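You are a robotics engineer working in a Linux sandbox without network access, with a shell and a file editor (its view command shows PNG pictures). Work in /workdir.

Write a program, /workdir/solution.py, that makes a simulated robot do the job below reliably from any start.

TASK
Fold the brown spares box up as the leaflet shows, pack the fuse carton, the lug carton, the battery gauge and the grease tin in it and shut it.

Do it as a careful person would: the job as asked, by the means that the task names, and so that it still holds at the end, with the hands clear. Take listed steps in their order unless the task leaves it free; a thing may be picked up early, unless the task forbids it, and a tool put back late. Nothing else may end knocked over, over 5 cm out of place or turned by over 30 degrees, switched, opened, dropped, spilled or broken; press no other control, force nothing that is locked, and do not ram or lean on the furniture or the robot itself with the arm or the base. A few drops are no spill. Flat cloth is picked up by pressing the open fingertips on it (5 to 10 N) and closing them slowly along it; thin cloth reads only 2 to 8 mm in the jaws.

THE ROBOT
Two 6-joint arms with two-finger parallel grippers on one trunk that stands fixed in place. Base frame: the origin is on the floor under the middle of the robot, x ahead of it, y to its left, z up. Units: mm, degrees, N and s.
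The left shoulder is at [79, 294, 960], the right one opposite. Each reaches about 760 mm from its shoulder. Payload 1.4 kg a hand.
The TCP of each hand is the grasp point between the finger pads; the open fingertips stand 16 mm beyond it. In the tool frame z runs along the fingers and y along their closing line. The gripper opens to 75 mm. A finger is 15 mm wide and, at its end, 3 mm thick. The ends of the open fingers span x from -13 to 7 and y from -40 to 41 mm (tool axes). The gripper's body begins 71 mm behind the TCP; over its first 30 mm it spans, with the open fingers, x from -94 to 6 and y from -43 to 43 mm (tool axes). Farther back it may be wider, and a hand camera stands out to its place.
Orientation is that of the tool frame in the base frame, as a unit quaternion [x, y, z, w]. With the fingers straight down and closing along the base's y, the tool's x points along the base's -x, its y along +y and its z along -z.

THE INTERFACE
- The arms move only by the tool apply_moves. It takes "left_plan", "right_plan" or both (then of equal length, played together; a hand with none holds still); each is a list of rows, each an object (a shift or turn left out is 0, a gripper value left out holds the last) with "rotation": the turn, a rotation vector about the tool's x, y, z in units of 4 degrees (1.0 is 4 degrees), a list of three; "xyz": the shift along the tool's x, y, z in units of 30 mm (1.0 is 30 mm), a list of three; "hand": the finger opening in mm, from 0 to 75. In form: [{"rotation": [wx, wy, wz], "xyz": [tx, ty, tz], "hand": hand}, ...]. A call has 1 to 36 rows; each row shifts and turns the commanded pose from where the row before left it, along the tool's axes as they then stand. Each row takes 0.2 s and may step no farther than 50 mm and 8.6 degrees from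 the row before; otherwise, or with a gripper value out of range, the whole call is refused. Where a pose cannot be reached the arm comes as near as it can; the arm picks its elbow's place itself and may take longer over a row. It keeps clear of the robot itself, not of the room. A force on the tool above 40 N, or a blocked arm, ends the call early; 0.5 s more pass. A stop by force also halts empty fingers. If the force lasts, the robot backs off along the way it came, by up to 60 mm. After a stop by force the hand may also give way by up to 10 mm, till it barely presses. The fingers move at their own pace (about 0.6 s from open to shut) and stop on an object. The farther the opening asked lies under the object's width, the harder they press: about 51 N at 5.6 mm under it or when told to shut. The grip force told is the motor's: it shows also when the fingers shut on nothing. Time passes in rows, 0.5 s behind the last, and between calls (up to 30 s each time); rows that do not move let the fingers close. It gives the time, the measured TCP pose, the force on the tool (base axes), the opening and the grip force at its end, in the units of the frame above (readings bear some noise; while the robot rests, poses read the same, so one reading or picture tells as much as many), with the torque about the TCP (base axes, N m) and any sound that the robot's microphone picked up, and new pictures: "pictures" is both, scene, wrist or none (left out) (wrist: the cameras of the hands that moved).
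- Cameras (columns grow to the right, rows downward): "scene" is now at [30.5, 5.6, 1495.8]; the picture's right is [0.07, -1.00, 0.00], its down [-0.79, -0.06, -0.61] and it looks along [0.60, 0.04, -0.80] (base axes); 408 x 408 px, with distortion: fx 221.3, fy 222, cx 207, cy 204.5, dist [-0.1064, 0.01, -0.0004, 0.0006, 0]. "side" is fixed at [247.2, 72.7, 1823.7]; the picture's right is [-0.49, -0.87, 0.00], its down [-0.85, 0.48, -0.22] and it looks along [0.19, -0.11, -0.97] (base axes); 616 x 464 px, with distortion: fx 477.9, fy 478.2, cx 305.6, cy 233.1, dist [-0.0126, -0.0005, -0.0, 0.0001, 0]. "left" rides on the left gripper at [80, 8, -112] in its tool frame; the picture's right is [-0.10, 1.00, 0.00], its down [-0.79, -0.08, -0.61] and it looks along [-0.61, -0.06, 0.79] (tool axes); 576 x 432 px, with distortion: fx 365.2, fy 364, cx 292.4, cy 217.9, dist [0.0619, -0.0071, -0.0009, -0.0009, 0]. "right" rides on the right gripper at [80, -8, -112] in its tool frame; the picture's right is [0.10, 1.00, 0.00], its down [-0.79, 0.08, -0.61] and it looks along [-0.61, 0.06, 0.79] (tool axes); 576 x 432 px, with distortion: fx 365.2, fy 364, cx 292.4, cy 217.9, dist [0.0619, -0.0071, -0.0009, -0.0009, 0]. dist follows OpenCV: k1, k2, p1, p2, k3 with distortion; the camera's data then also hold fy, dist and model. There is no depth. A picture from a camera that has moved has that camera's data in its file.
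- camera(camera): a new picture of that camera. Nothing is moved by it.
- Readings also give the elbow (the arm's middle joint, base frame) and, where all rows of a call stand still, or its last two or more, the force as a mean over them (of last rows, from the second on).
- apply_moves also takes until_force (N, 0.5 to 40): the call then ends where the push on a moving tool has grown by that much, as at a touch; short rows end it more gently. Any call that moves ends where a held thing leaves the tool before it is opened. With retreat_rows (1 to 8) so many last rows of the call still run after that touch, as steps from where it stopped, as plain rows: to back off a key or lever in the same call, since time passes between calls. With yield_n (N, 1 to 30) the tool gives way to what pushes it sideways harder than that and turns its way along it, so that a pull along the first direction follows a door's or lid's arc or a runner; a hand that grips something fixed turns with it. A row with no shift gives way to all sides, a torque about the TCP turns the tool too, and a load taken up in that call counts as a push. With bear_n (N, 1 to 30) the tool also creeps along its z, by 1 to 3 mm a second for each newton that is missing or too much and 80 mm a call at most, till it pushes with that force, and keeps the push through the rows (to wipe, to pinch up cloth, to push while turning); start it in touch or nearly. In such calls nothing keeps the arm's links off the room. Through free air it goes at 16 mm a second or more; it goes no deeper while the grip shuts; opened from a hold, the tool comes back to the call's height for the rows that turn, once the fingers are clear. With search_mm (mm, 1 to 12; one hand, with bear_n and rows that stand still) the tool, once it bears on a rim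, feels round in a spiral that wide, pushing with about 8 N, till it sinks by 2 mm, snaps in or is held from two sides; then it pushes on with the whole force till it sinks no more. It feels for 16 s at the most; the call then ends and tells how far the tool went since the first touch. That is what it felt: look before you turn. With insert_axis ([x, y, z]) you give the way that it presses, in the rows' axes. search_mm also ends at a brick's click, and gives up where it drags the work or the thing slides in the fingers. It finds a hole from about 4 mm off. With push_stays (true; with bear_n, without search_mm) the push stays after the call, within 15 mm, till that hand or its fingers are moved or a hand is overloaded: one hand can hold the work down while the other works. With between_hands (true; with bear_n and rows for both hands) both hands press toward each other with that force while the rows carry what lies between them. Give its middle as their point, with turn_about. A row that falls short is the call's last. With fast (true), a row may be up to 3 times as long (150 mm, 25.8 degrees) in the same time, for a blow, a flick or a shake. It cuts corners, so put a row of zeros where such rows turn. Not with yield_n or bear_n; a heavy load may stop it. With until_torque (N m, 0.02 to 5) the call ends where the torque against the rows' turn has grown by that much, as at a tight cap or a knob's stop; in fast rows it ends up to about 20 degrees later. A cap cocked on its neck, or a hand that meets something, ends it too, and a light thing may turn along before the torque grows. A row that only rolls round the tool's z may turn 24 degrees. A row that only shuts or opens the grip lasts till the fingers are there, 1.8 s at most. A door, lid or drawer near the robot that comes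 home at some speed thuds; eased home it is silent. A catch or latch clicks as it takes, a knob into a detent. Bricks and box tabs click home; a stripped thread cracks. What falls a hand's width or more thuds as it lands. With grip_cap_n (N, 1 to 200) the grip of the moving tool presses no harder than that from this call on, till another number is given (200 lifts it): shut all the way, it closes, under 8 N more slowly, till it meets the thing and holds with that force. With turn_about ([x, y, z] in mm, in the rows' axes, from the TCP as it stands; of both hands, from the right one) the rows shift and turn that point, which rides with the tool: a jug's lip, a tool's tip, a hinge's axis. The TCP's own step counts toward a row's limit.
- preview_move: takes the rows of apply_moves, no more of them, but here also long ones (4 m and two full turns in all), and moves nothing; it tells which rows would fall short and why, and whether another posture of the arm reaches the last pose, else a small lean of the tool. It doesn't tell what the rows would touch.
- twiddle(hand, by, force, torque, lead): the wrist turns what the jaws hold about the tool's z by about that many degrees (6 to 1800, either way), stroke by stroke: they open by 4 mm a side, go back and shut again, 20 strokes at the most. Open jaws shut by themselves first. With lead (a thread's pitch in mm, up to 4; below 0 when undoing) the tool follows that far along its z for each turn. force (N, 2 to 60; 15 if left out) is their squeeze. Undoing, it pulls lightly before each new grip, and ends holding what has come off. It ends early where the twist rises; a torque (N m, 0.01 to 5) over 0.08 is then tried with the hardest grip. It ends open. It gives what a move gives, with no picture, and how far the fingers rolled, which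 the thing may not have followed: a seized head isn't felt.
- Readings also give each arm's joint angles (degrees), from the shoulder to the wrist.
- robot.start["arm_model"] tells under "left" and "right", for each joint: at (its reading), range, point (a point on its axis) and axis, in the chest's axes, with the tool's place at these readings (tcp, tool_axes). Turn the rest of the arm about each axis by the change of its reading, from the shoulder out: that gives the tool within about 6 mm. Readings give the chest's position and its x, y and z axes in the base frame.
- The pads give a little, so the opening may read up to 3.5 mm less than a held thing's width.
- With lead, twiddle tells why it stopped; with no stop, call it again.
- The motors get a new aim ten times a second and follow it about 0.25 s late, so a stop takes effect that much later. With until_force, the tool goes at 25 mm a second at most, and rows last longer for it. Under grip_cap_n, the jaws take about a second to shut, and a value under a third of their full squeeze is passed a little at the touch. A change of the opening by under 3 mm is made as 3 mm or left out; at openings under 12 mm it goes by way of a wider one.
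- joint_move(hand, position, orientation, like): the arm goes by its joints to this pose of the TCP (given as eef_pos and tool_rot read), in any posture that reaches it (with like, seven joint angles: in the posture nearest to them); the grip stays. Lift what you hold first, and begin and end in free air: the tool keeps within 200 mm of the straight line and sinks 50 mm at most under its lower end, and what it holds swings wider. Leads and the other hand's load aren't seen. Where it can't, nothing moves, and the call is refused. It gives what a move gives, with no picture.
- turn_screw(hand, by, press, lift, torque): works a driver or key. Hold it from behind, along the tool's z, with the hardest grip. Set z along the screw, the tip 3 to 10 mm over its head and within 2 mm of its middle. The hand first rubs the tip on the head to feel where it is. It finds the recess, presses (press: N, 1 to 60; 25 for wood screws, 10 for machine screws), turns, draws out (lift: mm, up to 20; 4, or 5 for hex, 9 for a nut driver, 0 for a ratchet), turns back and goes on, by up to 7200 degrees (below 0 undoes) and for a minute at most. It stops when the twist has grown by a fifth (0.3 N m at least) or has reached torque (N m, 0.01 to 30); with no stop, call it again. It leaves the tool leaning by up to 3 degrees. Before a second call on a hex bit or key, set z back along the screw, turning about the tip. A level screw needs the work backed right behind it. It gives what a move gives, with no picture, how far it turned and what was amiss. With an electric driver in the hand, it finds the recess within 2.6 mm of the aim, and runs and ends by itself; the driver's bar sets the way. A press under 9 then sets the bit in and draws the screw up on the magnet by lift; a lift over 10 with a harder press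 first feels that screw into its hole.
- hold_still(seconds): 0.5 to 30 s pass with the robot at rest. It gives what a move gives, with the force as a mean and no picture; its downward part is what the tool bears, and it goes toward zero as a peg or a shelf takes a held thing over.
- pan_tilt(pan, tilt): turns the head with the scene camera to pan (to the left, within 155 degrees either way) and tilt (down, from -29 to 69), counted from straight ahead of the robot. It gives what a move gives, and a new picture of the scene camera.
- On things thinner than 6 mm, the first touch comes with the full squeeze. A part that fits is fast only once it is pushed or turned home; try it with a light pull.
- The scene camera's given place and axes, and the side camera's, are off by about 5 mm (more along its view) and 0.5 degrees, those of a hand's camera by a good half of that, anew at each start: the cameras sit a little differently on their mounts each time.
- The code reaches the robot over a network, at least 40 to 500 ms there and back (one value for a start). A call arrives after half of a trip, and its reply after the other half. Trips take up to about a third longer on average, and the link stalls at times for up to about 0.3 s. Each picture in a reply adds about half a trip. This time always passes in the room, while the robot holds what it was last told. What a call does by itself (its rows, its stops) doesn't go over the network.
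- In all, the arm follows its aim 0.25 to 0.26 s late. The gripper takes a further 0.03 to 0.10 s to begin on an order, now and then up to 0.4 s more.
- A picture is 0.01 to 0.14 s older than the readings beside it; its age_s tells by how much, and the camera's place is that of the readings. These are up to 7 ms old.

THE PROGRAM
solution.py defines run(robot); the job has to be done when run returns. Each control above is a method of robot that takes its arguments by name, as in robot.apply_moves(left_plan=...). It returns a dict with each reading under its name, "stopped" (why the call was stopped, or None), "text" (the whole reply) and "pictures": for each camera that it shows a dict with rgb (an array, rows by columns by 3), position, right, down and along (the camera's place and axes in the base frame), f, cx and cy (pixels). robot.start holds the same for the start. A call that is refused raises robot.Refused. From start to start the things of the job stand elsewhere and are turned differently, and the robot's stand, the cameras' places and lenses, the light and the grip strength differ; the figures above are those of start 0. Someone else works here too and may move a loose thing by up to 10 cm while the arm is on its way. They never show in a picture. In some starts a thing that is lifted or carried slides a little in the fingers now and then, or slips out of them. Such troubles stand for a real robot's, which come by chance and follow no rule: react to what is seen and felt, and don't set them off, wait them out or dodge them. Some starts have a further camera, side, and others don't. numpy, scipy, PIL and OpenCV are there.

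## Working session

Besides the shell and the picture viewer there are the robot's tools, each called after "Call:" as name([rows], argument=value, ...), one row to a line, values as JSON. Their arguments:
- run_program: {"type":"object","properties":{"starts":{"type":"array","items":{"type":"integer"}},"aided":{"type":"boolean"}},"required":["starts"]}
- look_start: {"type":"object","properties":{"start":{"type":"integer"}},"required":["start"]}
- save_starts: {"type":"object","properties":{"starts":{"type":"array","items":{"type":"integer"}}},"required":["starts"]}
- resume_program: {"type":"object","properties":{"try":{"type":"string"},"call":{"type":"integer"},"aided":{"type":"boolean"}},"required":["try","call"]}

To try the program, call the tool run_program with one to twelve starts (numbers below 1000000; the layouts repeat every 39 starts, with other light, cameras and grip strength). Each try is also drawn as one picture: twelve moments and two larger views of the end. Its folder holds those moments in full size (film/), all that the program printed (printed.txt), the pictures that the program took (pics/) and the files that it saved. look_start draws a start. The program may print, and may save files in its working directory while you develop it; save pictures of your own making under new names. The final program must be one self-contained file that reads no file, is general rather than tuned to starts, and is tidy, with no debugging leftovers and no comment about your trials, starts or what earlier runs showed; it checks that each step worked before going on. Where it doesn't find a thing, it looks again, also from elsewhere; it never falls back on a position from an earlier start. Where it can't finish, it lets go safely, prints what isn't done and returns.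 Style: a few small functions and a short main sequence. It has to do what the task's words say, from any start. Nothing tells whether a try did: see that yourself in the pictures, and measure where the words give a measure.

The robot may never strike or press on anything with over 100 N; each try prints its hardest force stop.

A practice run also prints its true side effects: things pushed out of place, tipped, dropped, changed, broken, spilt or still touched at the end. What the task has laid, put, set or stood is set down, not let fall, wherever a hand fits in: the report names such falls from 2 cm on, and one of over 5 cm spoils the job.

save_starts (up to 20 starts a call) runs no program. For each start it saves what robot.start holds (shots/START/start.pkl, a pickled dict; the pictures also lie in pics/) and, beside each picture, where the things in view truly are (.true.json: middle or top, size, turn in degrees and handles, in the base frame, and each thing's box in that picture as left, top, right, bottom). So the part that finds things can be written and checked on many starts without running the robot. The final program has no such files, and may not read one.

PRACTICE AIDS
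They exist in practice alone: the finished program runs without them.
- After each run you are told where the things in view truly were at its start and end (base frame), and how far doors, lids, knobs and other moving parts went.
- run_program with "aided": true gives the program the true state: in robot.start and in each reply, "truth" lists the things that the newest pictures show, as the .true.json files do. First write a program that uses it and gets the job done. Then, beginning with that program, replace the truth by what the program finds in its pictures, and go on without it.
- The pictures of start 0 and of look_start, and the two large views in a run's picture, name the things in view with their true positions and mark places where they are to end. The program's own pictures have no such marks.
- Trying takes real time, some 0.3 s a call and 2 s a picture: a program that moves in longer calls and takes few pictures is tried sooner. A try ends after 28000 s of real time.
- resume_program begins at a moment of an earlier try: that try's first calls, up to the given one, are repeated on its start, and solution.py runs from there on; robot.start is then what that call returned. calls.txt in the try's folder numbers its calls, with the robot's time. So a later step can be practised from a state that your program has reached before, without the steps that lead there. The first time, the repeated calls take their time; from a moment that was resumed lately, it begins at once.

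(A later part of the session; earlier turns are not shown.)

```bash
cd /workdir && cat src/d_see.py src/e_find.py
```

```text
# ---------------------------------------------------------------- pictures

SEEN_TIP = vec(5.7, 2, 16)


def sample(image, uv):
    """The image at these pixel places; not a number outside it."""
    if not uv.size:
        return np.zeros(uv.shape[:-1])
    flat = uv.astype(np.float32).reshape(-1, uv.shape[-2], 2)
    parts = [cv2.remap(image, u[..., 0], u[..., 1], cv2.INTER_LINEAR, borderMode=cv2.BORDER_CONSTANT,
                       borderValue=(np.nan,) * 4) for u in np.array_split(flat, len(flat) // 30000 + 1)]
    return np.concatenate(parts).reshape(uv.shape[:-1] + image.shape[2:])


def shoot(robot, camera):
    return robot.camera(camera=camera)['pictures'][camera]


class View:
    """A picture with its lens and its camera's pose (R, t) in the base frame."""
    table_edge = -np.inf

    def __init__(self, picture, gains=1):
        self.f = vec(picture['f'], picture.get('fy', picture['f']))
        self.c = vec(picture['cx'], picture['cy'])
        self.dist = vec(*picture.get('dist', [0] * 5))
        u, _, v = np.linalg.svd(np.array([picture['right'], picture['down'], picture['along']], float).T)
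        self.R, self.t = u @ v, vec(*picture['position'])
        self.rgb = cv2.GaussianBlur((picture['rgb'] * gains).astype(np.float32), (0, 0), .7)
        self.brown = (self.rgb[..., 0] - self.rgb[..., 2]) / (self.rgb.sum(2) + 30)
        self.shade = np.log(self.rgb.sum(2) + 30)

    def lens(self, Y):
        z = np.maximum(Y[..., 2], 1)
        x, y = Y[..., 0] / z, Y[..., 1] / z
        r2 = np.minimum(x * x + y * y, 2.5)
        k1, k2, p1, p2, k3 = self.dist
        g = 1 + r2 * (k1 + r2 * (k2 + r2 * k3))
        return np.stack([x * g + 2 * p1 * x * y + p2 * (r2 + 2 * x * x),
                         y * g + p1 * (r2 + 2 * y * y) + 2 * p2 * x * y], -1) * self.f + self.c

    def pixels(self, X):
        return self.lens((X - self.t) @ self.R)

    def rays(self, uv):
        K = np.array([[self.f[0], 0, self.c[0]], [0, self.f[1], self.c[1]], [0, 0, 1]])
        n = cv2.undistortPointsIter(np.array(uv, float).reshape(-1, 1, 2), K, self.dist, None, None, (3, 30, 1e-9))
        return np.c_[n[:, 0], np.ones(len(n))] @ self.R.T

    def on_level(self, uv, z):
        rays = self.rays(uv)
        return self.t + rays * ((z - self.t[2]) / rays[:, 2:])

    def hide(self, balls):
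        """Blank out what these balls cover."""
        depth, mask = (balls[:, :3] - self.t) @ self.R[:, 2], np.zeros(self.brown.shape, np.uint8)
        for (u, v), r, z in zip(self.pixels(balls[:, :3]), balls[:, 3], depth):
            if z > 40:
                cv2.circle(mask, (int(u), int(v)), int((1.2 * r + 10) * self.f[0] / z), 1, -1)
        self.rgb[mask > 0] = self.brown[mask > 0] = np.nan


class HandView(View):
    """A new picture of an arm's own camera, with the fingers masked."""

    def __init__(self, arm):
        super().__init__(shoot(arm.robot, arm.side), arm.gains)
        R = self.R @ arm.camera[0].T
        self.q = joints(ROOTS[arm.side], self.t - R @ arm.camera[1], R)
        self.arm, self.torque, self.slack, self.width = arm, arm.torque, arm.slack, arm.width
        self.place()
        R, t = self.mounted()
        hand = np.zeros(self.brown.shape, np.uint8)
        finger = np.array([(8, -2, 18), (8, 5, 18), (-12, -2, 18), (-12, 5, 18), (8, -2, -70), (8, 30, -70),
                           (-90, -2, -70), (-90, 15, -70)]) + vec(0, self.width / 2, 0)
        for part in (finger, finger * vec(1, -1, 1), np.array(list(itertools.product((8, -94), (-70, 70), (-66, -90))))):
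            cv2.fillConvexPoly(hand, cv2.convexHull(self.lens((part - t) @ R).astype(np.int32)), 1)
        self.brown[cv2.dilate(hand, np.ones((9, 9), np.uint8)) > 0] = np.nan

    def mounted(self):
        return turned(self.arm.mount[3:]) @ self.arm.camera[0], self.arm.camera[1] + self.arm.mount[:3]

    def modelled(self):
        p, R = chain(self.arm.root, self.q + self.arm.joint_error(self.q, self.torque, self.slack))[:2]
        Q, t = self.mounted()
        return R @ Q, p + R @ t

    def place(self):
        self.R, self.t = self.modelled()

    def tip_pixels(self):
        R, t = self.mounted()
        tip = SEEN_TIP + vec(0, self.width / 2, 0)
        return self.lens((np.array([tip, tip * vec(1, -1, 1)]) - t) @ R)


def rough_match(view, box, span=30, turn=8, step=3):
    """Shift and turn a view over the table until the flat blank's outline fits; gives the score."""
    xs, ys = np.arange(-220, 220, 1.5), np.arange(-260, 390, 1.5)
    grid = box.t + np.stack([*np.meshgrid(xs, ys), np.full((len(ys), len(xs)), 2.)], -1) @ box.R.T
    top = sample(view.brown, view.pixels(grid))
    top[(grid - view.t) @ view.R[:, 2] < 20] = np.nan
    top = cv2.GaussianBlur(np.nan_to_num(np.clip(top / .06, -1, 1)).astype(np.float32), (0, 0), 1)
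    rim = box.contours(view.t)[0] & (EDGE_PANEL > 0)
    P, out, eye = EDGE_AT[rim][::2, :2], EDGE_OUT[rim][::2, :2], (view.t - box.t) @ box.R
    d = np.arange(-span, span + .1, step)
    shifts, tried = np.stack(np.meshgrid(d, d), -1).reshape(-1, 1, 2), []
    for a in np.arange(-turn, turn + .1, 1.5):
        Q = turned(a * EZ)[:2, :2]
        inner, outer = (sample(top, ((P + k * out - eye[:2]) @ Q.T + eye[:2] + shifts - (xs[0], ys[0])) / 1.5)
                        for k in (-3, 3))
        score = np.nansum(np.minimum(inner, -outer).clip(-.5, 1) - .5 * (-inner).clip(0, 1), 1)
        score -= .03 * np.hypot(*shifts[:, 0].T) + .1 * abs(a)
        tried.append((score.max(), a, *shifts[score.argmax(), 0]))
    score, a, dx, dy = max(tried)
    view.R, view.t = turned(-a * EZ) @ view.R, view.t - turned(-a * EZ) @ box.way(dx, dy)
    return score


class Edges:
    """Where the box's edges are found in a view, within a reach (pixels) of where they should be."""

    def __init__(self, view, box, reach, skip=()):
        P, out, normal = box.edges()
        clear, over = box.contours(view.t, view.table_edge)
        wanted = np.array([not set(skip) & set(lineage(name)) for name in PANELS])[EDGE_PANEL]
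        index = np.nonzero((clear | over) & wanted & ((P - view.t) @ view.R[:, 2] > 30))[0]
        P, out, normal, clear = P[index], out[index], normal[index], clear[index]
        face = -HALF * np.sign(dot(view.t - P, normal) * dot(view.t - P, out))[:, None]
        uv, along, outward = view.pixels(P + normal * face + np.stack([0 * out, cross(out, normal), out]))
        n = unit((along - uv)[:, ::-1] * (1, -1))
        n *= np.sign(dot(outward - uv, n))[:, None]
        s = np.arange(-reach - 3, reach + 3.1)
        brown, shade = (sample(image, uv[:, None] + s[:, None] * n[:, None]) for image in (view.brown, view.shade))
        inner, outer, s = (brown[:, :-6] + brown[:, 1:-5]) / 2, (brown[:, 6:] + brown[:, 5:-1]) / 2, s[3:-3]
        drop = np.where(clear[:, None], (outer < .02) * (brown[:, 2:-4] - brown[:, 4:-2]) / .04,
                        abs(shade[:, 2:-4] - shade[:, 4:-2]) / .12)
        drop = np.nan_to_num(drop * (inner > .04))
        k, i = (drop * (1 - .3 * (s / reach) ** 2)).argmax(1), np.arange(len(P))
        good = (drop[i, k] > 1) & (k > 0) & (k < len(s) - 1)
        k = k.clip(1, len(s) - 2)
        a, b, c = drop[i, k - 1], drop[i, k], drop[i, k + 1]
        off = s[k] + np.clip((a - c) / (2 * (a - 2 * b + c) - 1e-9), -1, 1)
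        self.view, self.index, self.face, self.n = view, index[good], face[good], n[good]
        self.seen, self.weight = (uv + off[:, None] * n)[good], np.where(clear, 1, .4)[good]
        inner, outer = inner[:, reach], outer[:, reach]
        shown = np.isfinite(inner + outer)
        self.found, self.wrong = (good & clear).sum(), (~good & ((inner < -.04) | clear & (abs(outer - .2) < .12))).sum()
        merit = np.where(good, 1 - .5 * (off / reach) ** 2, -.3 - .7 * (inner < 0) - .3 * clear * (outer > .04))
        self.score = (merit * np.where(clear, 1, .6) * norm(along - uv) * norm(P - view.t) / view.f[0])[shown].sum()

    def misfit(self, edges):
        P, _, normal = (part[self.index] for part in edges)
        return dot(self.view.pixels(P + normal * self.face) - self.seen, self.n)


def fit_box(views, box, loose, slack, creases={}, reaches=(6, 4, 3, 3), skip=()):
    """Fit the box's place (loose: mm, degrees), some creases and the views' poses (slack) to the card's edges."""
    spread = np.r_[loose[0], loose, list(creases.values()), np.tile(np.repeat(slack, 3), len(views))]
    poses, x = [(view.R, view.t) for view in views], np.zeros(len(spread))

    def state(x):
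        place, angles, moves = np.split(x * spread, (3, 3 + len(creases)))
        for view, (R, t), move in zip(views, poses, moves.reshape(-1, 6)):
            view.R, view.t = turned(move[3:]) @ R, t + move[:3]
        return Box(*(box.place + place), {**box.angles, **{n: box.angles[n] + d for n, d in zip(creases, angles)}})

    def misfit(x):
        edges = state(x).edges()
        return np.concatenate([match.misfit(edges) for match in matches])
    for reach in reaches:
        guess = state(x)
        matches = [Edges(view, guess, reach, skip) for view in views]
        r = misfit(x)
        J = np.array([(misfit(x + e / 100) - r) * 100 for e in np.eye(len(x))]).T
        for _ in range(3):
            w = .25 * np.concatenate([match.weight for match in matches]) / (1 + (4 * r / reach) ** 2)
            H = J.T @ (J * w[:, None]) + np.eye(len(x))
            x = x - np.linalg.solve(H, J.T @ (w * r) + x)
            r = misfit(x)
    found = state(x)
    found.support, found.wrong = np.sum([(match.found, match.wrong) for match in matches], axis=0)
    found.doubt = np.linalg.inv(H) * np.outer(spread, spread)
    return found


def agrees(fit):
    return fit.wrong < 12 + .4 * fit.support


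def fingertips(views):
    """Where the two open fingers end in a hand's pictures, or None."""
    image, found = np.percentile([v.rgb.max(2) for v in views], 70, axis=0).astype(np.float32), []
    for u, v in views[0].tip_pixels().astype(int) - 30:
        patch = cv2.resize(image[v:v + 60, u:u + 60], None, fx=4, fy=4, interpolation=cv2.INTER_CUBIC)
        dark = patch < (np.percentile(patch, 2) + np.median(patch[:40])) / 2
        _, labels = cv2.connectedComponents(dark.astype(np.uint8))
        low = labels[-1][labels[-1] > 0]
        ys, xs = np.nonzero(labels == np.bincount(low).argmax()) if len(low) else ([0], [0])
        end = xs[ys < min(ys) + 12] if min(ys) > 4 else [0]
        if not 8 < np.ptp(end) < 44:
            return None
        found.append((u + (end.mean() + .5) / 4 - .5, v + ys.min() / 4 - .5))
    return np.array(found)
# ---------------------------------------------------------------- finding things in the head camera's picture

CELL = 4
GRID = np.stack(np.meshgrid(np.arange(0, 1100, CELL), np.arange(-800, 800, CELL), [TABLE], indexing='ij'), -1)[:, :, 0]


def white_balance(picture):
    """The gains that give the table its usual blue in a camera's picture."""
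    view = View(picture)
    seen = sample(view.rgb, view.pixels(GRID[90:160, 70:330])).reshape(-1, 3) + 1
    tint = seen[:, 0] / seen[:, 2]
    return vec(72, 90, 111) / np.median(seen[tint <= np.nanpercentile(tint, 50)], axis=0)


class Table:
    """The table's near edge and the leaflet that stands on it."""

    def __init__(self, view):
        blue = np.nan_to_num(sample(view.brown, view.pixels(GRID[:, 75:-75])) / -.08).clip(0, 1).mean(1)
        self.edge = GRID[2 + np.argmax(blue[4:150] - blue[:146]), 0, 0] + 10
        pale, along, found = np.log(view.rgb.min(2) + 5), np.arange(-400, 600, 10), []
        xs = self.edge + np.arange(270, 560, CELL)
        for angle in np.arange(-21, 21.1, 1.5):
            R = turned(angle * EZ)
            line = xs[:, None, None] * EX + along[:, None] * R[:, 1] + TABLE * EZ
            (p0, b0), (p1, b1), (_, b2) = ([sample(image, view.pixels(line + d * R[:, 0])) for image in (pale, view.brown)]
                                           for d in (-8, 10, 25))
            foot = np.nan_to_num(least((p1 - p0) / .7, 1.5 - abs(b1) / .07, 1.5 - abs(b2) / .07), nan=.2).clip(0, 1)
            score = cv2.blur(foot, (41, 1))
            i, j = np.unravel_index(score.argmax(), score.shape)
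            found.append((score[i, j], angle, *line[i, j]))
        self.score, angle, *foot = max(found)
        self.foot, self.R = np.array(foot), turned(angle * EZ)

    def leaflet_gap(self, balls):
        behind, along, up = np.moveaxis((balls[..., :3] - self.foot) @ self.R, -1, 0)
        return (-least(behind - .35 * up, 225 - abs(along), 290 - up) - balls[..., 3]).min(-1)

    def before_leaflet(self, points):
        """Which points of the table's top no part of the leaflet covers in the picture."""
        behind, along, _ = np.moveaxis((points - self.foot) @ self.R, -1, 0)
        return (points[..., 0] > self.edge) & (points[..., 0] < self.edge + 660) & (
            (behind < 0) | (abs(along) > 225 + .45 * behind))


def free_cells(view, table, items):
    """The cells with nothing round them but bare table and these items."""
    bare = (sample(view.brown, view.pixels(GRID)) < -.035) | (gap(with_radii(GRID, 10)[:, :, None], items) < 0)
    bare &= table.before_leaflet(GRID - 10 * EX)
    return cv2.blur(bare.astype(np.float32), (23, 23), borderType=cv2.BORDER_CONSTANT) > .985


def locate(view, table, guess, turns):
    """The box's rough place: where its outline, turned by one of these angles, best covers the brown."""
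    brown = np.nan_to_num(sample(view.brown, view.pixels(GRID)) / .06 - .5).clip(-1, 1)
    brown = np.where(table.before_leaflet(GRID), brown, np.minimum(brown, 0)).astype(np.float32)
    brown, half, found = np.pad(brown, 90), 90, []
    for turn in turns:
        box, shape = guess.moved(guess.x, guess.y, guess.yaw + turn), np.zeros((2 * half + 1,) * 2, np.uint8)
        for name in PANELS:
            ray = box.outline(name) - view.t
            seen = view.t + ray * (TABLE - view.t[2]) / ray[:, 2:] - box.t
            cv2.fillConvexPoly(shape, (seen[:, 1::-1] / CELL + half).round().astype(np.int32), 1)
        pattern = 2 * shape.astype(np.float32) - cv2.dilate(shape, np.ones((9, 9), np.uint8))
        score = cv2.matchTemplate(brown, pattern, cv2.TM_CCORR) / abs(pattern).sum()
        i, j = np.unravel_index(score.argmax(), score.shape)
        found.append((score[i, j], *GRID[i, j, :2], box.yaw))
    return guess.moved(*max(found)[1:])


def match(views, box, reach=4, skip=()):
    return sum(Edges(view, box, reach, skip).score for view in views)


def refolded(views, box, ranges):
    """The box with some creases at those angles of their ranges that match the views best."""
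    turns = [(name, None) for name in ranges] + [(PANELS[name][0], name) for name in ranges if PANELS[name][0] in ranges]
    for span in (150, 30, 10)[:1 + 2 * (len(turns) > 1)]:
        for name, child in turns:
            now, (low, high) = box.angles, np.clip(ranges[name], -3 - 45 * ('ear' in title(name)), 112)
            changes = [d for d in range(-span, span + 1, 5) if low < now[name] + d < high]
            tried = [(d, box.bent({name: now[name] + d, **({child: now[child] - d} if child else {})})) for d in changes]
            box = max(tried, key=lambda option: match(views, option[1]) - .1 * abs(option[0]), default=(0, box))[1]
    return box


def settled(views, guess, skip):
    views = list(map(copy, views))
    box = fit_box(views, guess, (10, 3), (1, .2), reaches=(16, 10, 6, 4, 3), skip=skip)
    return match(views, box, 3, skip), box, views


def find_box(views, table, guess, before):
    """The box in these views (the head's first), or None; before holds the earlier angles of the creases in doubt."""
    for span in (21, 180):
        rough = locate(views[0], table, guess, range(-span, span + 1, 3))
        _, box, seen = max((settled(views, start, before) for start in (guess, rough)), key=lambda option: option[0])
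        ranges = {name: np.sort((angle, guess.angles[name])) + vec(-span, span + 14) for name, angle in before.items()}
        box = max((refolded(seen, start, ranges) for start in (box, box.bent(before))[:1 + (len(before) > 1)]),
                  key=partial(match, seen))
        limbs = {lineage(name)[-2] for name in before}
        raised = {name: angle for name, angle in box.angles.items() if abs(angle) > 3}
        box = fit_box(seen, box, (3, 1), (1, .2), {n: 3 for n in {**raised, **before} if limbs & set(lineage(n))})
        if agrees(box):
            return box
        before = {**{name: guess.angles[name] for name in raised}, **before}
```

```bash
cd /workdir && cat src/f_plan.py src/g_move.py src/h_cal.py
```

```text
# ---------------------------------------------------------------- planning: which arm, which way, and where the box has to lie

PRESS_TILTS, PRESS_TURNS = map(np.array, zip(*(
    (tilt, frame(turned(az * EZ) @ vec(sind(tilt), 0, -cosd(tilt)), turned(roll * EZ) @ EX))
    for tilt in (0, 15, 30, 45) for az in range(0, 360, 45 if tilt else 360) for roll in range(0, 360, 45))))
ENOUGH, AMPLE = 5, 18


class Task:
    """One thing to do to the box. Its ways are (cost, way); path gives a way's key steps; result, the angles after it."""
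    touches, after, hold, held, result, tried, tries, finished = (), (), 0, None, {}, (), 4, False

    def ready(self):
        return all(task.finished for task in self.after)

    def costs(self):
        """What each arm and way costs; one that was tried before costs more."""
        return np.array([[cost + 4 * self.tried.count((i, k)) for k, (cost, _) in enumerate(self.ways)] for i in (0, 1)])

    def swept(self, box):
        """The box as it comes nearest to the hand that holds it down."""
        return box

    def limits(self, world, places):
        """The most room that each place, arm and way can have, for the sake of what else is to be done."""
        return 30

    def footing(self, way):
        """Points of the box frame that have to lie on the table."""
        return [(0, 0)]


def arm_room(world, arm, steps, hand=HAND_OUTLINE, items=None):
    """How far an arm keeps from its joints' limits, its trunk, the other arm and the things on the table at each step."""
    balls, items = arm.balls(steps, hand), world.item_balls() if items is None else items
    low = np.where(balls[..., 3] > 14, balls[..., 2] - balls[..., 3] - (balls[..., 3] > 25) * 15, np.inf).min(-1)
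    aims, spring = arm.aims(steps), arm.load(steps) / STIFFNESS
    give = norm(chain(arm.root, arm.angles(steps) + spring)[0] - steps.p)
    return least(2 * joint_margin(aims) + 2, 2 * joint_margin(aims - spring) + 4, (118 - give) / 2.5, trunk_gap(balls) - 18,
                 trunk_gap(arm_balls(chain(ROOTS[arm.side], aims), steps.opening, hand)) - 12,
                 3 * (low - TABLE) + 3, world.table.leaflet_gap(balls) - 10, 2 * gap(balls, items) + 10,
                 gap(balls, world.other(arm).parked) - 30, 30)


def placed(places, points, free=False):
    """Box frame points, or free vectors, for each of many places (x, y, yaw) of the box."""
    moved = np.einsum('pij,...j->p...i', turned(places[:, 2:] * EZ), points)
    return moved if free else moved + (places * (1, 1, 0)).reshape((-1,) + (1,) * (points.ndim - 1) + (3,))


def unplaced(places, balls):
    """Each place's set of balls in the frame of the box that lies there."""
    return with_radii((balls[..., :3] - (places * (1, 1, 0))[:, None]) @ turned(places[:, 2:] * EZ), balls[..., 3])


def way_rooms(world, task, places):
    """The room that each place, arm and way leaves for a task."""
    box, ready = world.box.moved(0, 0, 0), task.ready()
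    steps = stack([stack(task.path(box, way)) for _, way in task.ways])
    fixed = 3 * box.gap(hand_balls(*steps.parts[:3]), task.touches).min(-1) + 12 if ready else 30
    footing = placed(places, np.array([[(x, y, 0) for x, y in task.footing(way)] for _, way in task.ways]))
    fixed = np.minimum(fixed, footing[..., 0].min(-1) - world.table.edge)
    steps = Step(placed(places, steps.p), placed(places, steps.R.swapaxes(-1, -2), True).swapaxes(-1, -2),
                 np.broadcast_to(steps.opening, (len(places),) + steps.opening.shape),
                 placed(places, steps.force, True), placed(places, steps.moment, True))
    rooms = np.full((len(places), 2, len(task.ways)), -99.)
    for i, arm in enumerate(world.arms):
        near = np.nonzero((fixed > 0) & (joint_margin(arm.angles(steps)).min(-1) > -3))
        if len(near[0]):
            wrist = arm.balls(steps[near], HAND_OUTLINE)[:, :, len(HAND_OUTLINE):].reshape(len(near[0]), -1, 4)
            rooms[:, i][near] = least(fixed[near], arm_room(world, arm, steps[near]).min(-1),
                                      2 * box.gap(unplaced(places[near[0]], wrist), box.flat()))
    return np.minimum(rooms, task.limits(world, places))


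def presses(world, arm, box, tips, force, items=None):
    """Steps with which a shut hand can press on these points, their room and their cost."""
    spot, turn = np.indices((len(tips), len(PRESS_TURNS))).reshape(2, -1)
    R, force = PRESS_TURNS[turn], np.tile(-force * EZ, (len(spot), 1))
    steps = Step(tips[spot] - R @ TIP, R, 0. * spot, force, cross(R @ TIP, force) / 1000)
    near = (joint_margin(arm.angles(steps)) > 0) & (tips[spot, 0] > world.table.edge + 12)
    steps, cost = steps[near], (.15 * PRESS_TILTS[turn] + .5 * spot)[near]
    return steps, least(arm_room(world, arm, steps, items=items), arm_room(world, arm, steps.but(60 * EZ), items=items),
                        2 * box.gap(arm.balls(steps)[:, ::2], box.flat())), cost


def apart(arm, steps, other, other_steps):
    """The room between two arms, as they stand and as they are aimed."""
    return np.minimum(gap(arm.balls(steps), other.balls(other_steps)) - 12,
                      gap(arm.aimed_balls(steps), other.aimed_balls(other_steps)) - 20)


def best_hold(world, box, task, arm, way):
    """The best step for the other hand to hold the box down with, and its room."""
    holder, path = world.other(arm), stack(task.path(box, way)[:task.held])
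    swept = task.swept(box)
    steps, room, cost = presses(world, holder, swept, box.spots(task.holds(way)), task.hold)
    room = np.minimum(room, gap(holder.balls(steps, HAND_OUTLINE), arm.balls(path, HAND_OUTLINE)) - 25)
    best = np.argsort(cost - room)[:25]
    if not len(best):
        return None, -99
    room = least(room[best], apart(holder, steps[best], arm, path), 2 * swept.gap(holder.balls(steps[best]), box.flat()))
    if task.held:
        room = least(room, *(apart(holder, steps[best].back(d), arm, path[-1:]) for d in (0, 55)))
    k = np.argmax(room - cost[best] * (room > ENOUGH))
    return steps[best[k]], room[k]


def best_plan(world, box, task, need):
    """The numbers of the arm and the way, and the other hand's hold, to do a task where this box lies; or None."""
    rooms = way_rooms(world, task, vec(*box.place)[None])[0]
    order = np.argsort((task.costs() - rooms).ravel())
    for i, k in [ik for ik in zip(*np.unravel_index(order, rooms.shape)) if rooms[ik] >= need][:4]:
        hold, room = best_hold(world, box, task, world.arms[i], task.ways[k][1]) if task.hold else (None, need)
        if room >= need:
            return i, k, hold


def lying_room(world, places):
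    """For places of the box: the room to the leaflet, to the table's edge and the trunk, and to each loose item."""
    box = world.box.moved(0, 0, 0)
    corners = placed(places, box.corners())
    weight = placed(places, np.average([box.outline(n).mean(0) for n in PANELS], 0, [AREAS[n] for n in PANELS]))
    firm = least(weight[:, 0] - 45, places[:, 0] - 55) - world.table.edge
    clear = np.minimum(norm(corners[..., :2]).min(-1) - 130, trunk_gap(with_radii(corners, 20)))
    return (world.table.leaflet_gap(with_radii(corners, 25)), np.minimum(firm, clear),
            box.gap(unplaced(places, world.item_balls())[:, :, None]))


def slide_length(start, places):
    change = places - start
    return np.hypot(norm(change[..., :2]), 4 * wrap(change[..., 2]))


def open_places(world):
    """Places where the box can lie, and how many ways each leaves to take it by a side."""
    box, edge, shift = world.box, world.table.edge, world.rng.uniform(0, 1, 2) * (20, 40)
    places = np.array(list(itertools.product(np.arange(max(edge + 55, 250), min(edge + 340, 620), 20) + shift[0],
                                             np.arange(-320, 300, 40) + shift[1],
                                             box.yaw + (np.arange(0, 360, 15) if box.handles() else ZERO[:1]))))
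    places = places[np.minimum(*lying_room(world, places)[:2]) > 0]
    grips = [(way_rooms(world, Handle(name), places) > ENOUGH + 6).sum((1, 2)) for name in box.handles()]
    grips = sum(grips) if grips else np.full(len(places), 9)
    return places[grips > 0], grips[grips > 0]


class Routes:
    """The shortest ways to slide the box to the open places, round loose items where that can be done."""

    def __init__(self, world):
        places, grips = open_places(world)
        self.places = np.vstack([world.box.place, *world.heading, places])
        steps, self.items = slide_length(self.places[:, None], self.places), lying_room(world, self.places)[2]
        tolls = 4 * (self.items < 0).sum(1) + np.r_[[1] * (1 + len(world.heading)), 1 + 3 / grips]
        near = steps < 95
        near[0] = steps[0] < np.sort(steps[0])[:8][-1] + 40
        self.far, self.previous = dijkstra((steps + 1) * tolls * near, indices=0, return_predecessors=True)

    def path(self, k):
        """The box's places on the way to the k-th."""
        stops = [k]
        while stops[-1] > 0:
            stops.append(self.previous[stops[-1]])
        stops = self.places[stops[::-1]]
        stops[:, 2] = np.unwrap(stops[:, 2], period=360)
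        gone = np.r_[0, slide_length(stops[:-1], stops[1:]).cumsum()]
        path = np.transpose([np.interp(np.linspace(0, gone[-1], int(gone[-1] / 35) + 3), gone, part) for part in stops.T])
        for _ in range(2):
            path[1:-1] = (path[:-2] + path[1:-1] + path[2:]) / 3
        return path


def good_places(world, tasks, routes):
    """The numbers of the places where a task that is due can be done, those that suit most tasks first."""
    box, places = world.box, routes.places
    rooms = np.array([way_rooms(world, task, places).max((1, 2)) for task in tasks])
    ready = np.array([task.ready() for task in tasks])
    score = np.where(ready, 1, .4) @ np.interp(rooms, (ENOUGH, AMPLE, 30), (0, 1, 1.1))
    score -= 1.2 * (routes.items < 40).sum(1) + np.minimum(routes.far, 9000) / 650
    for need, count in ((AMPLE, 25), (ENOUGH + 4, 120)):
        fresh = (rooms[ready] >= need).any(0) & (routes.far > 0) & (routes.far < np.inf)
        for _ in range(min(count, fresh.sum())):
            k = np.argmax(score + 99 * fresh)
            if fresh[k] and any(best_plan(world, box.moved(*places[k]), task, need * .7)
                                for task, room in zip(tasks, rooms[:, k]) if room >= need and task.ready()):
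                yield k
                fresh &= slide_length(places[k], places) > 110
            fresh[k] = False
# ---------------------------------------------------------------- moving the arms and the box

def route(world, arm, goal, wide):
    """Steps through free air to a goal, keeping wider of the box by so much."""
    other, start, end = world.other(arm), arm.angles(arm.step), arm.angles(goal)
    others = np.vstack([other.balls(other.step), other.aimed_balls(other.step)])
    count = int(abs((end - start) * vec(1, 1, 1, .5, .5, .4)).max() / 4) + 3
    s, rng, best = np.linspace(0, 1, count)[:, None], np.random.default_rng(0), (-99, None)
    for tries, spread in ((1, 0), (30, .6), (40, 1.2), (60, 2.2)):
        bends = spread * rng.normal(size=(2, tries, 1, 6)) * vec(8, 8, 8, 12, 12, 25)
        q = start + s * (end - start) + sind(180 * s) * (bends[0] + spread * vec(0, -8, -4, 10, 0, 0))
        q += sind(360 * s) * bends[1] / 2
        openings = np.tile(arm.step.opening + s[:, 0] * (goal.opening - arm.step.opening), (tries, 1))
        steps = Step(*chain(arm.root, q)[:2], openings, 0 * q[..., :3], 0 * q[..., :3])
        balls = arm.balls(steps)
        room = least(arm_room(world, arm, steps, HAND), gap(balls, others) - 20, world.box.gap(balls) - 5 - wide,
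                     (balls[..., 2] - balls[..., 3]).min(-1) - TABLE - 20 - wide)
        spare = room.min(1) - min(12, room[0, 0] - 2, room[0, -1] - 2)
        if spare.max() > best[0]:
            best = spare.max(), steps[spare.argmax()]
        if best[0] >= 0:
            break
    if best[0] < -10:
        raise Trouble('there is no free way for the %s arm' % arm.side)
    return [best[1][i] for i in range(1, count)]


def travel(world, arm, goal, wide=0):
    arm.go(*route(world, arm, goal, wide), pace=32 - .5 * wide)


def approach(world, arm, goal, wide=0):
    """Travel to a place over the box; gives the box as the hand sees it from there."""
    travel(world, arm, goal, wide)
    return world.look(arm)


def park(world, *arms):
    """Bring arms out of the way, and the robot's aim for them back in step with ours."""
    for arm in arms:
        if norm(arm.step.p - arm.home.p) > 10:
            travel(world, arm, arm.home)
        if abs(arm.q - arm.wish).max() > 2:
            arm.read(arm.robot.joint_move(hand=arm.side, position=arm.sent[0].tolist(),
                                          orientation=Rotation.from_matrix(arm.sent[1]).as_quat().tolist()))


def press_down(world, arm, step):
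    """Bring a shut hand down on the card."""
    approach(world, arm, step.but(60 * EZ))
    arm.go(step.but(6 * EZ), pace=15)
    arm.go(step.but(), step, pace=4)


def lift_off(arm):
    arm.go(arm.step.but(), arm.step.but(60 * EZ), pace=10)
# ---------------------------------------------------------------- calibration on the flat blank

def viewpoints(world, arm, count, tries=5000):
    """Varied poses from which the hand's camera sees much of the blank's outline."""
    rng, box, P = np.random.default_rng(0), world.box, world.box.edges()[0][world.box.contours(ROOTS['left'])[0]][::2]
    R = turned(turned(rng.uniform(0, 360, (tries, 1)) * EZ)[..., 0] * rng.uniform(0, 42, (tries, 1))) @ DOWN
    R = R @ turned(rng.uniform(0, 360, (tries, 1)) * EZ)
    p = box.t + rng.uniform((-170, -210, 80), (170, 330, 160), (tries, 3)) @ box.R.T
    steps = Step(p, R, np.full(tries, 75.), 0 * p, 0 * p)
    steps = steps[arm_room(world, arm, steps) > 22]
    Y = (P - (steps.p + steps.R @ arm.camera[1])[:, None]) @ steps.R @ arm.camera[0]
    seen = (abs(Y[..., 0]) < .72 * Y[..., 2]) & (abs(Y[..., 1] + .3 * Y[..., 2]) < .25 * Y[..., 2]) & (Y[..., 2] < 380)
    balls, other = arm.balls(steps, HAND_OUTLINE), world.other(arm)
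    free = ((balls[..., 2] - balls[..., 3]).min(-1) > TABLE + 55) & (gap(balls, other.balls(other.step)) > 70)
    free &= box.gap(balls) > 50
    found = [k for k in np.nonzero(free & (seen.sum(1) > 35))[0] if np.linalg.eigvalsh(np.cov(P[seen[k], :2].T))[0] > 400]
    if len(found) < count:
        raise Trouble('the blank is out of reach')
    steps, merit = steps[found], seen[found].sum(1) / 5
    q = arm.angles(steps) * vec(2, 2, 2, 1, 1, .6)
    far, chosen = norm(q[:, None] - q), [merit.argmax()]
    while len(chosen) < count:
        chosen.append(np.argmax(far[chosen].min(0) + merit))
    order = [chosen.pop(0)]
    while chosen:
        order.append(chosen.pop(np.argmin(far[order[-1], chosen])))
    return [steps[k] for k in order]


def sighting(view, box, rough):
    """A view's true pose, found from the flat blank, with its weight matrix; None if too little fits."""
    view.place()
    if rough:
        rough_match(view, box)
    fit = fit_box([view], box, (0, 0), (15, 5), reaches=(14, 10, 6, 4, 3, 3))
    spread = fit.doubt[3:, 3:] + np.diag(np.repeat((.6, .15), 3) ** 2)
    return (view, view.R, view.t, np.linalg.cholesky(np.linalg.inv(spread)).T) if fit.support > 55 else None


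def adjust(arm, sightings, tips=None):
    """Fit an arm's joint offsets, give, camera mount and root to the sightings; gives the median misfit."""
    spread = np.r_[.7, 1, 1, 3, 3, 3, 0, .03, .05, .1, .1, 0, 3, 3, 3, .4, .4, .4, 12, 8, 5]

    def misfit(x):
        arm.offset, flex, arm.mount, shift = np.split(x * spread, (6, 12, 18))
        arm.flex, arm.root, r = FLEX + flex, ROOTS[arm.side] + shift, [x]
        for view, R, t, W in sightings:
            Q, p = view.modelled()
            r.append(W @ np.r_[p - t, turn_of(Q @ R.T)])
        if tips is not None:
            r.append((sightings[0][0].tip_pixels() - tips).ravel() / 1.2)
        return np.concatenate(r)
    x = least_squares(misfit, np.zeros(len(spread)), loss='soft_l1', f_scale=2, max_nfev=15).x
    return np.median(abs(misfit(x)[len(x):])) if sightings else np.inf


def calibrate(world, arm):
    """Learn where an arm truly is from its camera's views of the flat blank."""
    box, views, sightings, lags = world.box, [], [], []
    for step in viewpoints(world, arm, 12):
        try:
            travel(world, arm, step)
        except Trouble:
            continue
        views.append(HandView(arm))
        lags.append(arm.q - arm.wish + arm.droop)
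        arm.droop = np.mean(lags, axis=0)
        sightings += filter(None, [sighting(views[-1], box, rough=True)])
        adjust(arm, sightings)
        arm.step = Step(*chain(arm.root, arm.aim + arm.joint_error(arm.aim, 0, 0))[:2], 75)
    park(world, arm)
    for rough in (True, False):
        sightings = list(filter(None, (sighting(view, box, rough) for view in views)))
        misfit = adjust(arm, sightings, fingertips(views) if sightings else None)
    return misfit if len(sightings) > 5 else np.inf
```

```bash
cd /workdir && cat src/i_fold.py
```

```text
# ---------------------------------------------------------------- the folds

def crease_line(box, name, along):
    """A point of a panel's crease, the crease's axis, and the way out from it over the flat blank."""
    parent, hinge, axis, _ = PANELS[name]
    return box.at(*(hinge + along * axis), parent), box.way(*axis, parent), box.way(*cross(EZ, axis), parent)


def astride(out, outer, tilt, roll):
    """Fingers down and closing along out, with this finger outermost; tilted along the crease and rolled about it."""
    return turned(roll * cross(out, EZ)) @ turned(-tilt * out) @ frame(-EZ, outer * cross(EZ, out))


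class Pinch(Task):
    """Start a flat panel's fold: one fingertip presses beside the crease, the other's pad rolls the edge up."""
    inset, squeeze, press, roll, ease, tries = 5, 20, 14, 49, 0, 14

    def __init__(self, name, width, goal, shift, after=()):
        self.name, self.width, self.goal, self.after, self.result = name, width, goal, after, {name: goal}
        self.ways = [(.1 * abs(along), (along, outer)) for along in (0, shift, -shift) for outer in (1, -1)]
        self.touches = [n for n in PANELS if name in lineage(n)] + lineage(name)

    def __str__(self):
        return 'lifting the ' + title(self.name)

    def done(self, box):
        return box.angles[self.name] >= self.goal - self.ease * len(self.tried)

    def step(self, box, way, roll, opening, inset, lift=0, inner=0, outer=0, moment=0):
        along, finger = way
        point, axis, out = crease_line(box, self.name, along)
        tip = point - inset * out + (HALF + lift) * EZ
        step = with_tip(tip, astride(out, finger, 0, roll), opening, -finger)
        return step.pushing(-inner * EZ, tip, moment * axis).pushing(-outer * EZ, step.tip(finger))

    def hover(self, box, way):
        return self.step(box, way, -3, 75, 14, 60)

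    def path(self, box, way):
        return [self.hover(box, way), self.step(box, way, -4, self.width + self.inset + 4, self.inset, 0, self.press, 3),
                self.step(box, way, self.roll, self.width, 0, 0, self.press, 0, .25)]

    def footing(self, way):
        point, _, out = crease_line(Box(0, 0, 0), self.name, way[0])
        return [(point + d * out)[:2] for d in (-20, self.width + 10)]

    def do(self, world, arm, way, _):
        box = approach(world, arm, self.hover(world.box, way))
        rest, (point, axis, out) = box.angles[self.name], crease_line(box, self.name, way[0])
        opening, roll = self.width * cosd(rest) + self.inset + 3.5, self.roll if rest < 26 else 30
        at, level, d, press = partial(self.step, box, way), -np.degrees(np.arcsin(3 / opening)), self.inset, self.press

        def inset():
            return np.clip((point - arm.pose().tip(-way[1])) @ out, -5, 20)
        arm.go(at(level, opening, d, 30), at(level, opening, d, 8), pace=15)
        d += self.inset - inset()
        arm.go(at(level, opening, d, 5), at(level, opening, d), at(level, opening, d, 0, press / 2, press / 2 - 1), pace=4)
        level += turn_of(arm.pose().R @ arm.step.R.T) @ axis
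        d, lift = inset(), (arm.pose().tip(-way[1]) - arm.step.tip(-way[1]))[2]
        arm.go(at(level, opening, d, lift, press - 1, 3), pace=4)
        arm.grip = self.squeeze
        arm.go(*[at(level, opening - 5 - self.inset + d, d, lift, press - 1, 3)] * 3, pace=3)
        d, width = inset(), arm.width
        arm.go(at(level + 2, width, d, lift, press, 0, .12), at(roll, width, d, lift, press, 0, .25), pace=80)
        print(' w%.0f>%.0f d%.0f>%.0f' % (width, arm.width, d, inset()), end='')
        d = inset()
        arm.go(at(roll / 2, arm.width, d, lift, 8), pace=25)
        arm.grip = 0
        arm.go(at(roll / 2, opening + 4, d, lift, 2), at(10, opening + 4, d, 20), pace=8)
        arm.go(self.hover(box, way), pace=20)


class TopPinch(Pinch):
    """The fingertip keeps off the narrow wall top, or the inner wall's crease would give; the hand rolls between the ears."""
    inset, squeeze, press, roll, ease = 9, 15, 16, 42, .8

    def __init__(self, ears):
        super().__init__('top', 53.3, 17, 0, ears)
        self.ways, self.touches = [(0, (24, -1)), (0, (-24, 1))], self.touches + [ear.name for ear in ears]


class Twist(Task):
    """Take a panel by its faces and fold it far past square, since the card springs back."""

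    def __init__(self, name, goal=0, after=()):
        self.name, self.goal, self.after, self.result = name, goal, after, {name: 87}
        self.touches = [n for n in PANELS if name in lineage(n)]

    def __str__(self):
        return 'folding the ' + title(self.name)

    def done(self, box):
        return box.angles[self.name] >= self.goal - 2.5 * len(self.tried)

    def step(self, box, way, angle, opening, back=0):
        tip, lean, finger = way
        box, z = box.bent({self.name: angle}), turned(lean * EZ) @ cross(PANELS[self.name][2], EZ)
        R = frame(box.way(*z, self.name), finger * box.way(*cross(EZ, z), self.name))
        return with_tip(box.at(*tip, HALF, self.name) - back * R[:, 2], R, opening)

    def check_grip(self, arm):
        arm.wait()
        if arm.width < .8:
            raise Trouble('the fingers missed the ' + title(self.name))


class Handle(Twist):
    """A raised panel that hinges on one lying on the table; pushing down on the crease keeps that one there."""

    def __init__(self, name, goal=0, after=()):
        super().__init__(name, goal, after)
        _, hinge, axis, outline = PANELS[name]
        self.out = cross(EZ, axis)
        self.width = ((outline - hinge) @ self.out).max()
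        depth = max(19, self.width - 27)
        self.ways = [(.1 * abs(lean) + .05 * abs(along), ((hinge + along * axis + depth * self.out)[:2], lean, finger))
                     for along in (0, 30, -30) for lean in (0, 15, -15, 30, -30, 45, -45) for finger in (1, -1)]

    def loaded(self, box, way, angle, moment=0, down=8):
        point, axis, _ = crease_line(box, self.name, 0)
        step = self.step(box, way, angle, 3)
        return step.pushing(-down * EZ, point + axis * ((step.tip() - point) @ axis), moment * axis)

    def path(self, box, way):
        return [self.step(box, way, 82, 55, 45), self.step(box, way, 82, 55), self.loaded(box, way, 87, 0, 3)]

    def footing(self, way):
        return [way[0] - 20 * self.out[:2]]

    def take(self, world, arm, way):
        box = approach(world, arm, self.step(world.box, way, 82, 55, 45))
        rest, out = box.angles[self.name], crease_line(box, self.name, 0)[2]
        shift = out * max(0, self.width * cosd(rest) - 21) - EZ * np.interp(rest, (35, 60), (7, 0))
        arm.go(*(step.but(shift) for step in Handle.path(self, box, way)[:2]))
        arm.grip = 200
        arm.go(self.loaded(box, way, 87, 0, 3), pace=6)
        self.check_grip(arm)
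        return box

    def leave(self, world, arm, way, box):
        arm.grip, world.box = 0, box
        arm.go(self.step(box, way, 89, 55))
        arm.go(self.step(box, way, 85, 55, 45))


class Wall(Handle):
    def __init__(self, name, goal, after, moment, seconds):
        super().__init__(name, goal, after)
        self.turns, self.seconds = ((120, .15), (135, .2), (148, .3), (155, moment)), seconds
        self.result.update({ear: -28 for ear in PANELS if PANELS[ear][0] == name})

    def path(self, box, way):
        return super().path(box, way)[::2] + [self.loaded(box, way, *turn) for turn in (self.turns[0], self.turns[-1])]

    def footing(self, way):
        return [way[0] - d * self.out[:2] for d in (10, 140)]

    def do(self, world, arm, way, _):
        box = self.take(world, arm, way)
        arm.go(*(self.loaded(box, way, *turn) for turn in self.turns), pace=8)
        world.robot.hold_still(seconds=self.seconds)
        arm.go(self.loaded(box, way, 120, 0, 5), self.loaded(box, way, 90, 0, 3))
        self.leave(world, arm, way, box)


def best_tow(world, tips, shift, items=None):
    """The arm and its step to pull a thing along with a fingertip on one of these points."""
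    found = []
    for arm in world.arms:
        steps, room, cost = presses(world, arm, world.box, tips, 7, items)
        room = least(room, *(arm_room(world, arm, steps.but(shift + up * EZ), items=items) for up in (0, 60)))
        found += [(room[k] - cost[k], arm, steps[k]) for k in np.argsort(cost - room)[:1] if room[k] > ENOUGH]
    return max(found, key=lambda option: option[0])[1:] if found else None


def tow(world, arm, step, shift):
    press_down(world, arm, step)
    arm.go(*(step.but(part * shift).pushing(step.force + 3.3 * unit(shift)) for part in (.1, 1)), pace=8)
    lift_off(arm)
    park(world, arm)


def slide(world, handle, arm, way, path):
    """Slide the box along a path by a raised side."""
    world.before = {handle.name: world.box.angles[handle.name]}
    box = handle.take(world, arm, way).bent({handle.name: max(45, world.before[handle.name])})
    boxes = [box.moved(*p) for p in path + np.linspace(vec(*box.place) - path[0], 0, len(path))]
    drag = .8 + .3 * len(world.packed)
    arm.go(*(handle.loaded(b, way, 89, 0, 1).pushing(drag * unit(b.t - a.t)) for a, b in zip(boxes, boxes[1:])), pace=18)
    handle.leave(world, arm, way, boxes[-1])
    park(world, arm)


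def sliding(world, path):
    """A move that takes the box as far along a path as one grip allows, and that part of the path; or None."""
    found = []
    for handle in map(Handle, world.box.handles()):
        rooms, costs = np.minimum.accumulate(way_rooms(world, handle, path)), handle.costs()
        found += [(n + (rooms[n, i, k] - costs[i, k]) / 50, partial(slide, world, handle, world.arms[i], handle.ways[k][1]), n)
                  for n, i, k in np.argwhere(rooms >= ENOUGH) if n > 1]
    if found:
        _, move, n = max(found, key=lambda option: option[0])
        return partial(move, path[:n + 1]), path[:n + 1]
    for n in range(len(path) - 1, 0, -2):
        shift = (path[n] - path[0]) * (1, 1, 0)
        straight = np.linspace(path[0], path[0] + shift, n + 1)
        if norm(shift) > 20 and np.min(lying_room(world, straight[1:])[:2]) > -15:
            grip = best_tow(world, world.box.spots([(0, 45), (30, 45), (-30, 45)]), shift)
            if grip:
                return partial(tow, world, *grip, shift), straight


class Ear(Twist):
    """An ear of a standing side, taken from above while the other hand holds the box down."""
    hold = 12

    def __init__(self, name, goal, after):
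        super().__init__(name, goal, after)
        self.s, self.f = name[1], PANELS[name][2][0]
        self.ways = [(.1 * abs(lean - 10) + 4 * (finger < 0),
                      (vec(138 - 16 * cosd(lean), 112 - 16 * sind(lean)) * (self.s, self.f),
                       self.s * self.f * (lean - 90), self.s * self.f * finger))
                     for finger, leans in ((1, (-15, 0, 15, 30, 45)), (-1, (15, 25, 35, 45))) for lean in leans]

    def path(self, box, way):
        if not self.ready():
            box = box.bent({('side', self.s): 88, self.name: -30})
        rest = box.angles[self.name]
        return [self.step(box, way, *at) for at in ((rest, 30, 40), (rest, 30), (.7 * rest + 46, 3),
                                                    (.3 * rest + 107, 3), (153, 3), (85, 20, 40))]

    def holds(self, way):
        return [(x, y) for y in (-self.f * 45, 110, 170, -100, 240) for x in (-60 * self.s, 0, 60 * self.s)]

    def do(self, world, arm, way, hold):
        box = approach(world, arm, self.path(world.box, way)[0])
        rest, (point, axis, _) = box.angles[self.name], crease_line(box, self.name, 0)
        lever = (point - hold.tip()) * (1, 1, 0)

        def turning(angle, moment):
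            force = 1000 * moment * axis[2] * cross(lever, EZ) / (lever @ lever)
            return self.step(box, way, angle, 3).pushing(force, point, moment * axis)
        arm.go(*self.path(box, way)[:2])
        arm.grip = 200
        arm.go(turning(rest, 0))
        self.check_grip(arm)
        arm.go(*(turning(angle, .08) for angle in np.linspace(rest, 153, 14)[1:]), turning(153, .25), pace=10)
        world.robot.hold_still(seconds=10)
        arm.go(*(turning(angle, 0) for angle in (136, 119, 102, 85)))
        arm.grip = 0
        arm.go(self.step(box, way, 85, 20))
        arm.go(self.step(box, way, 85, 20, 40))
```

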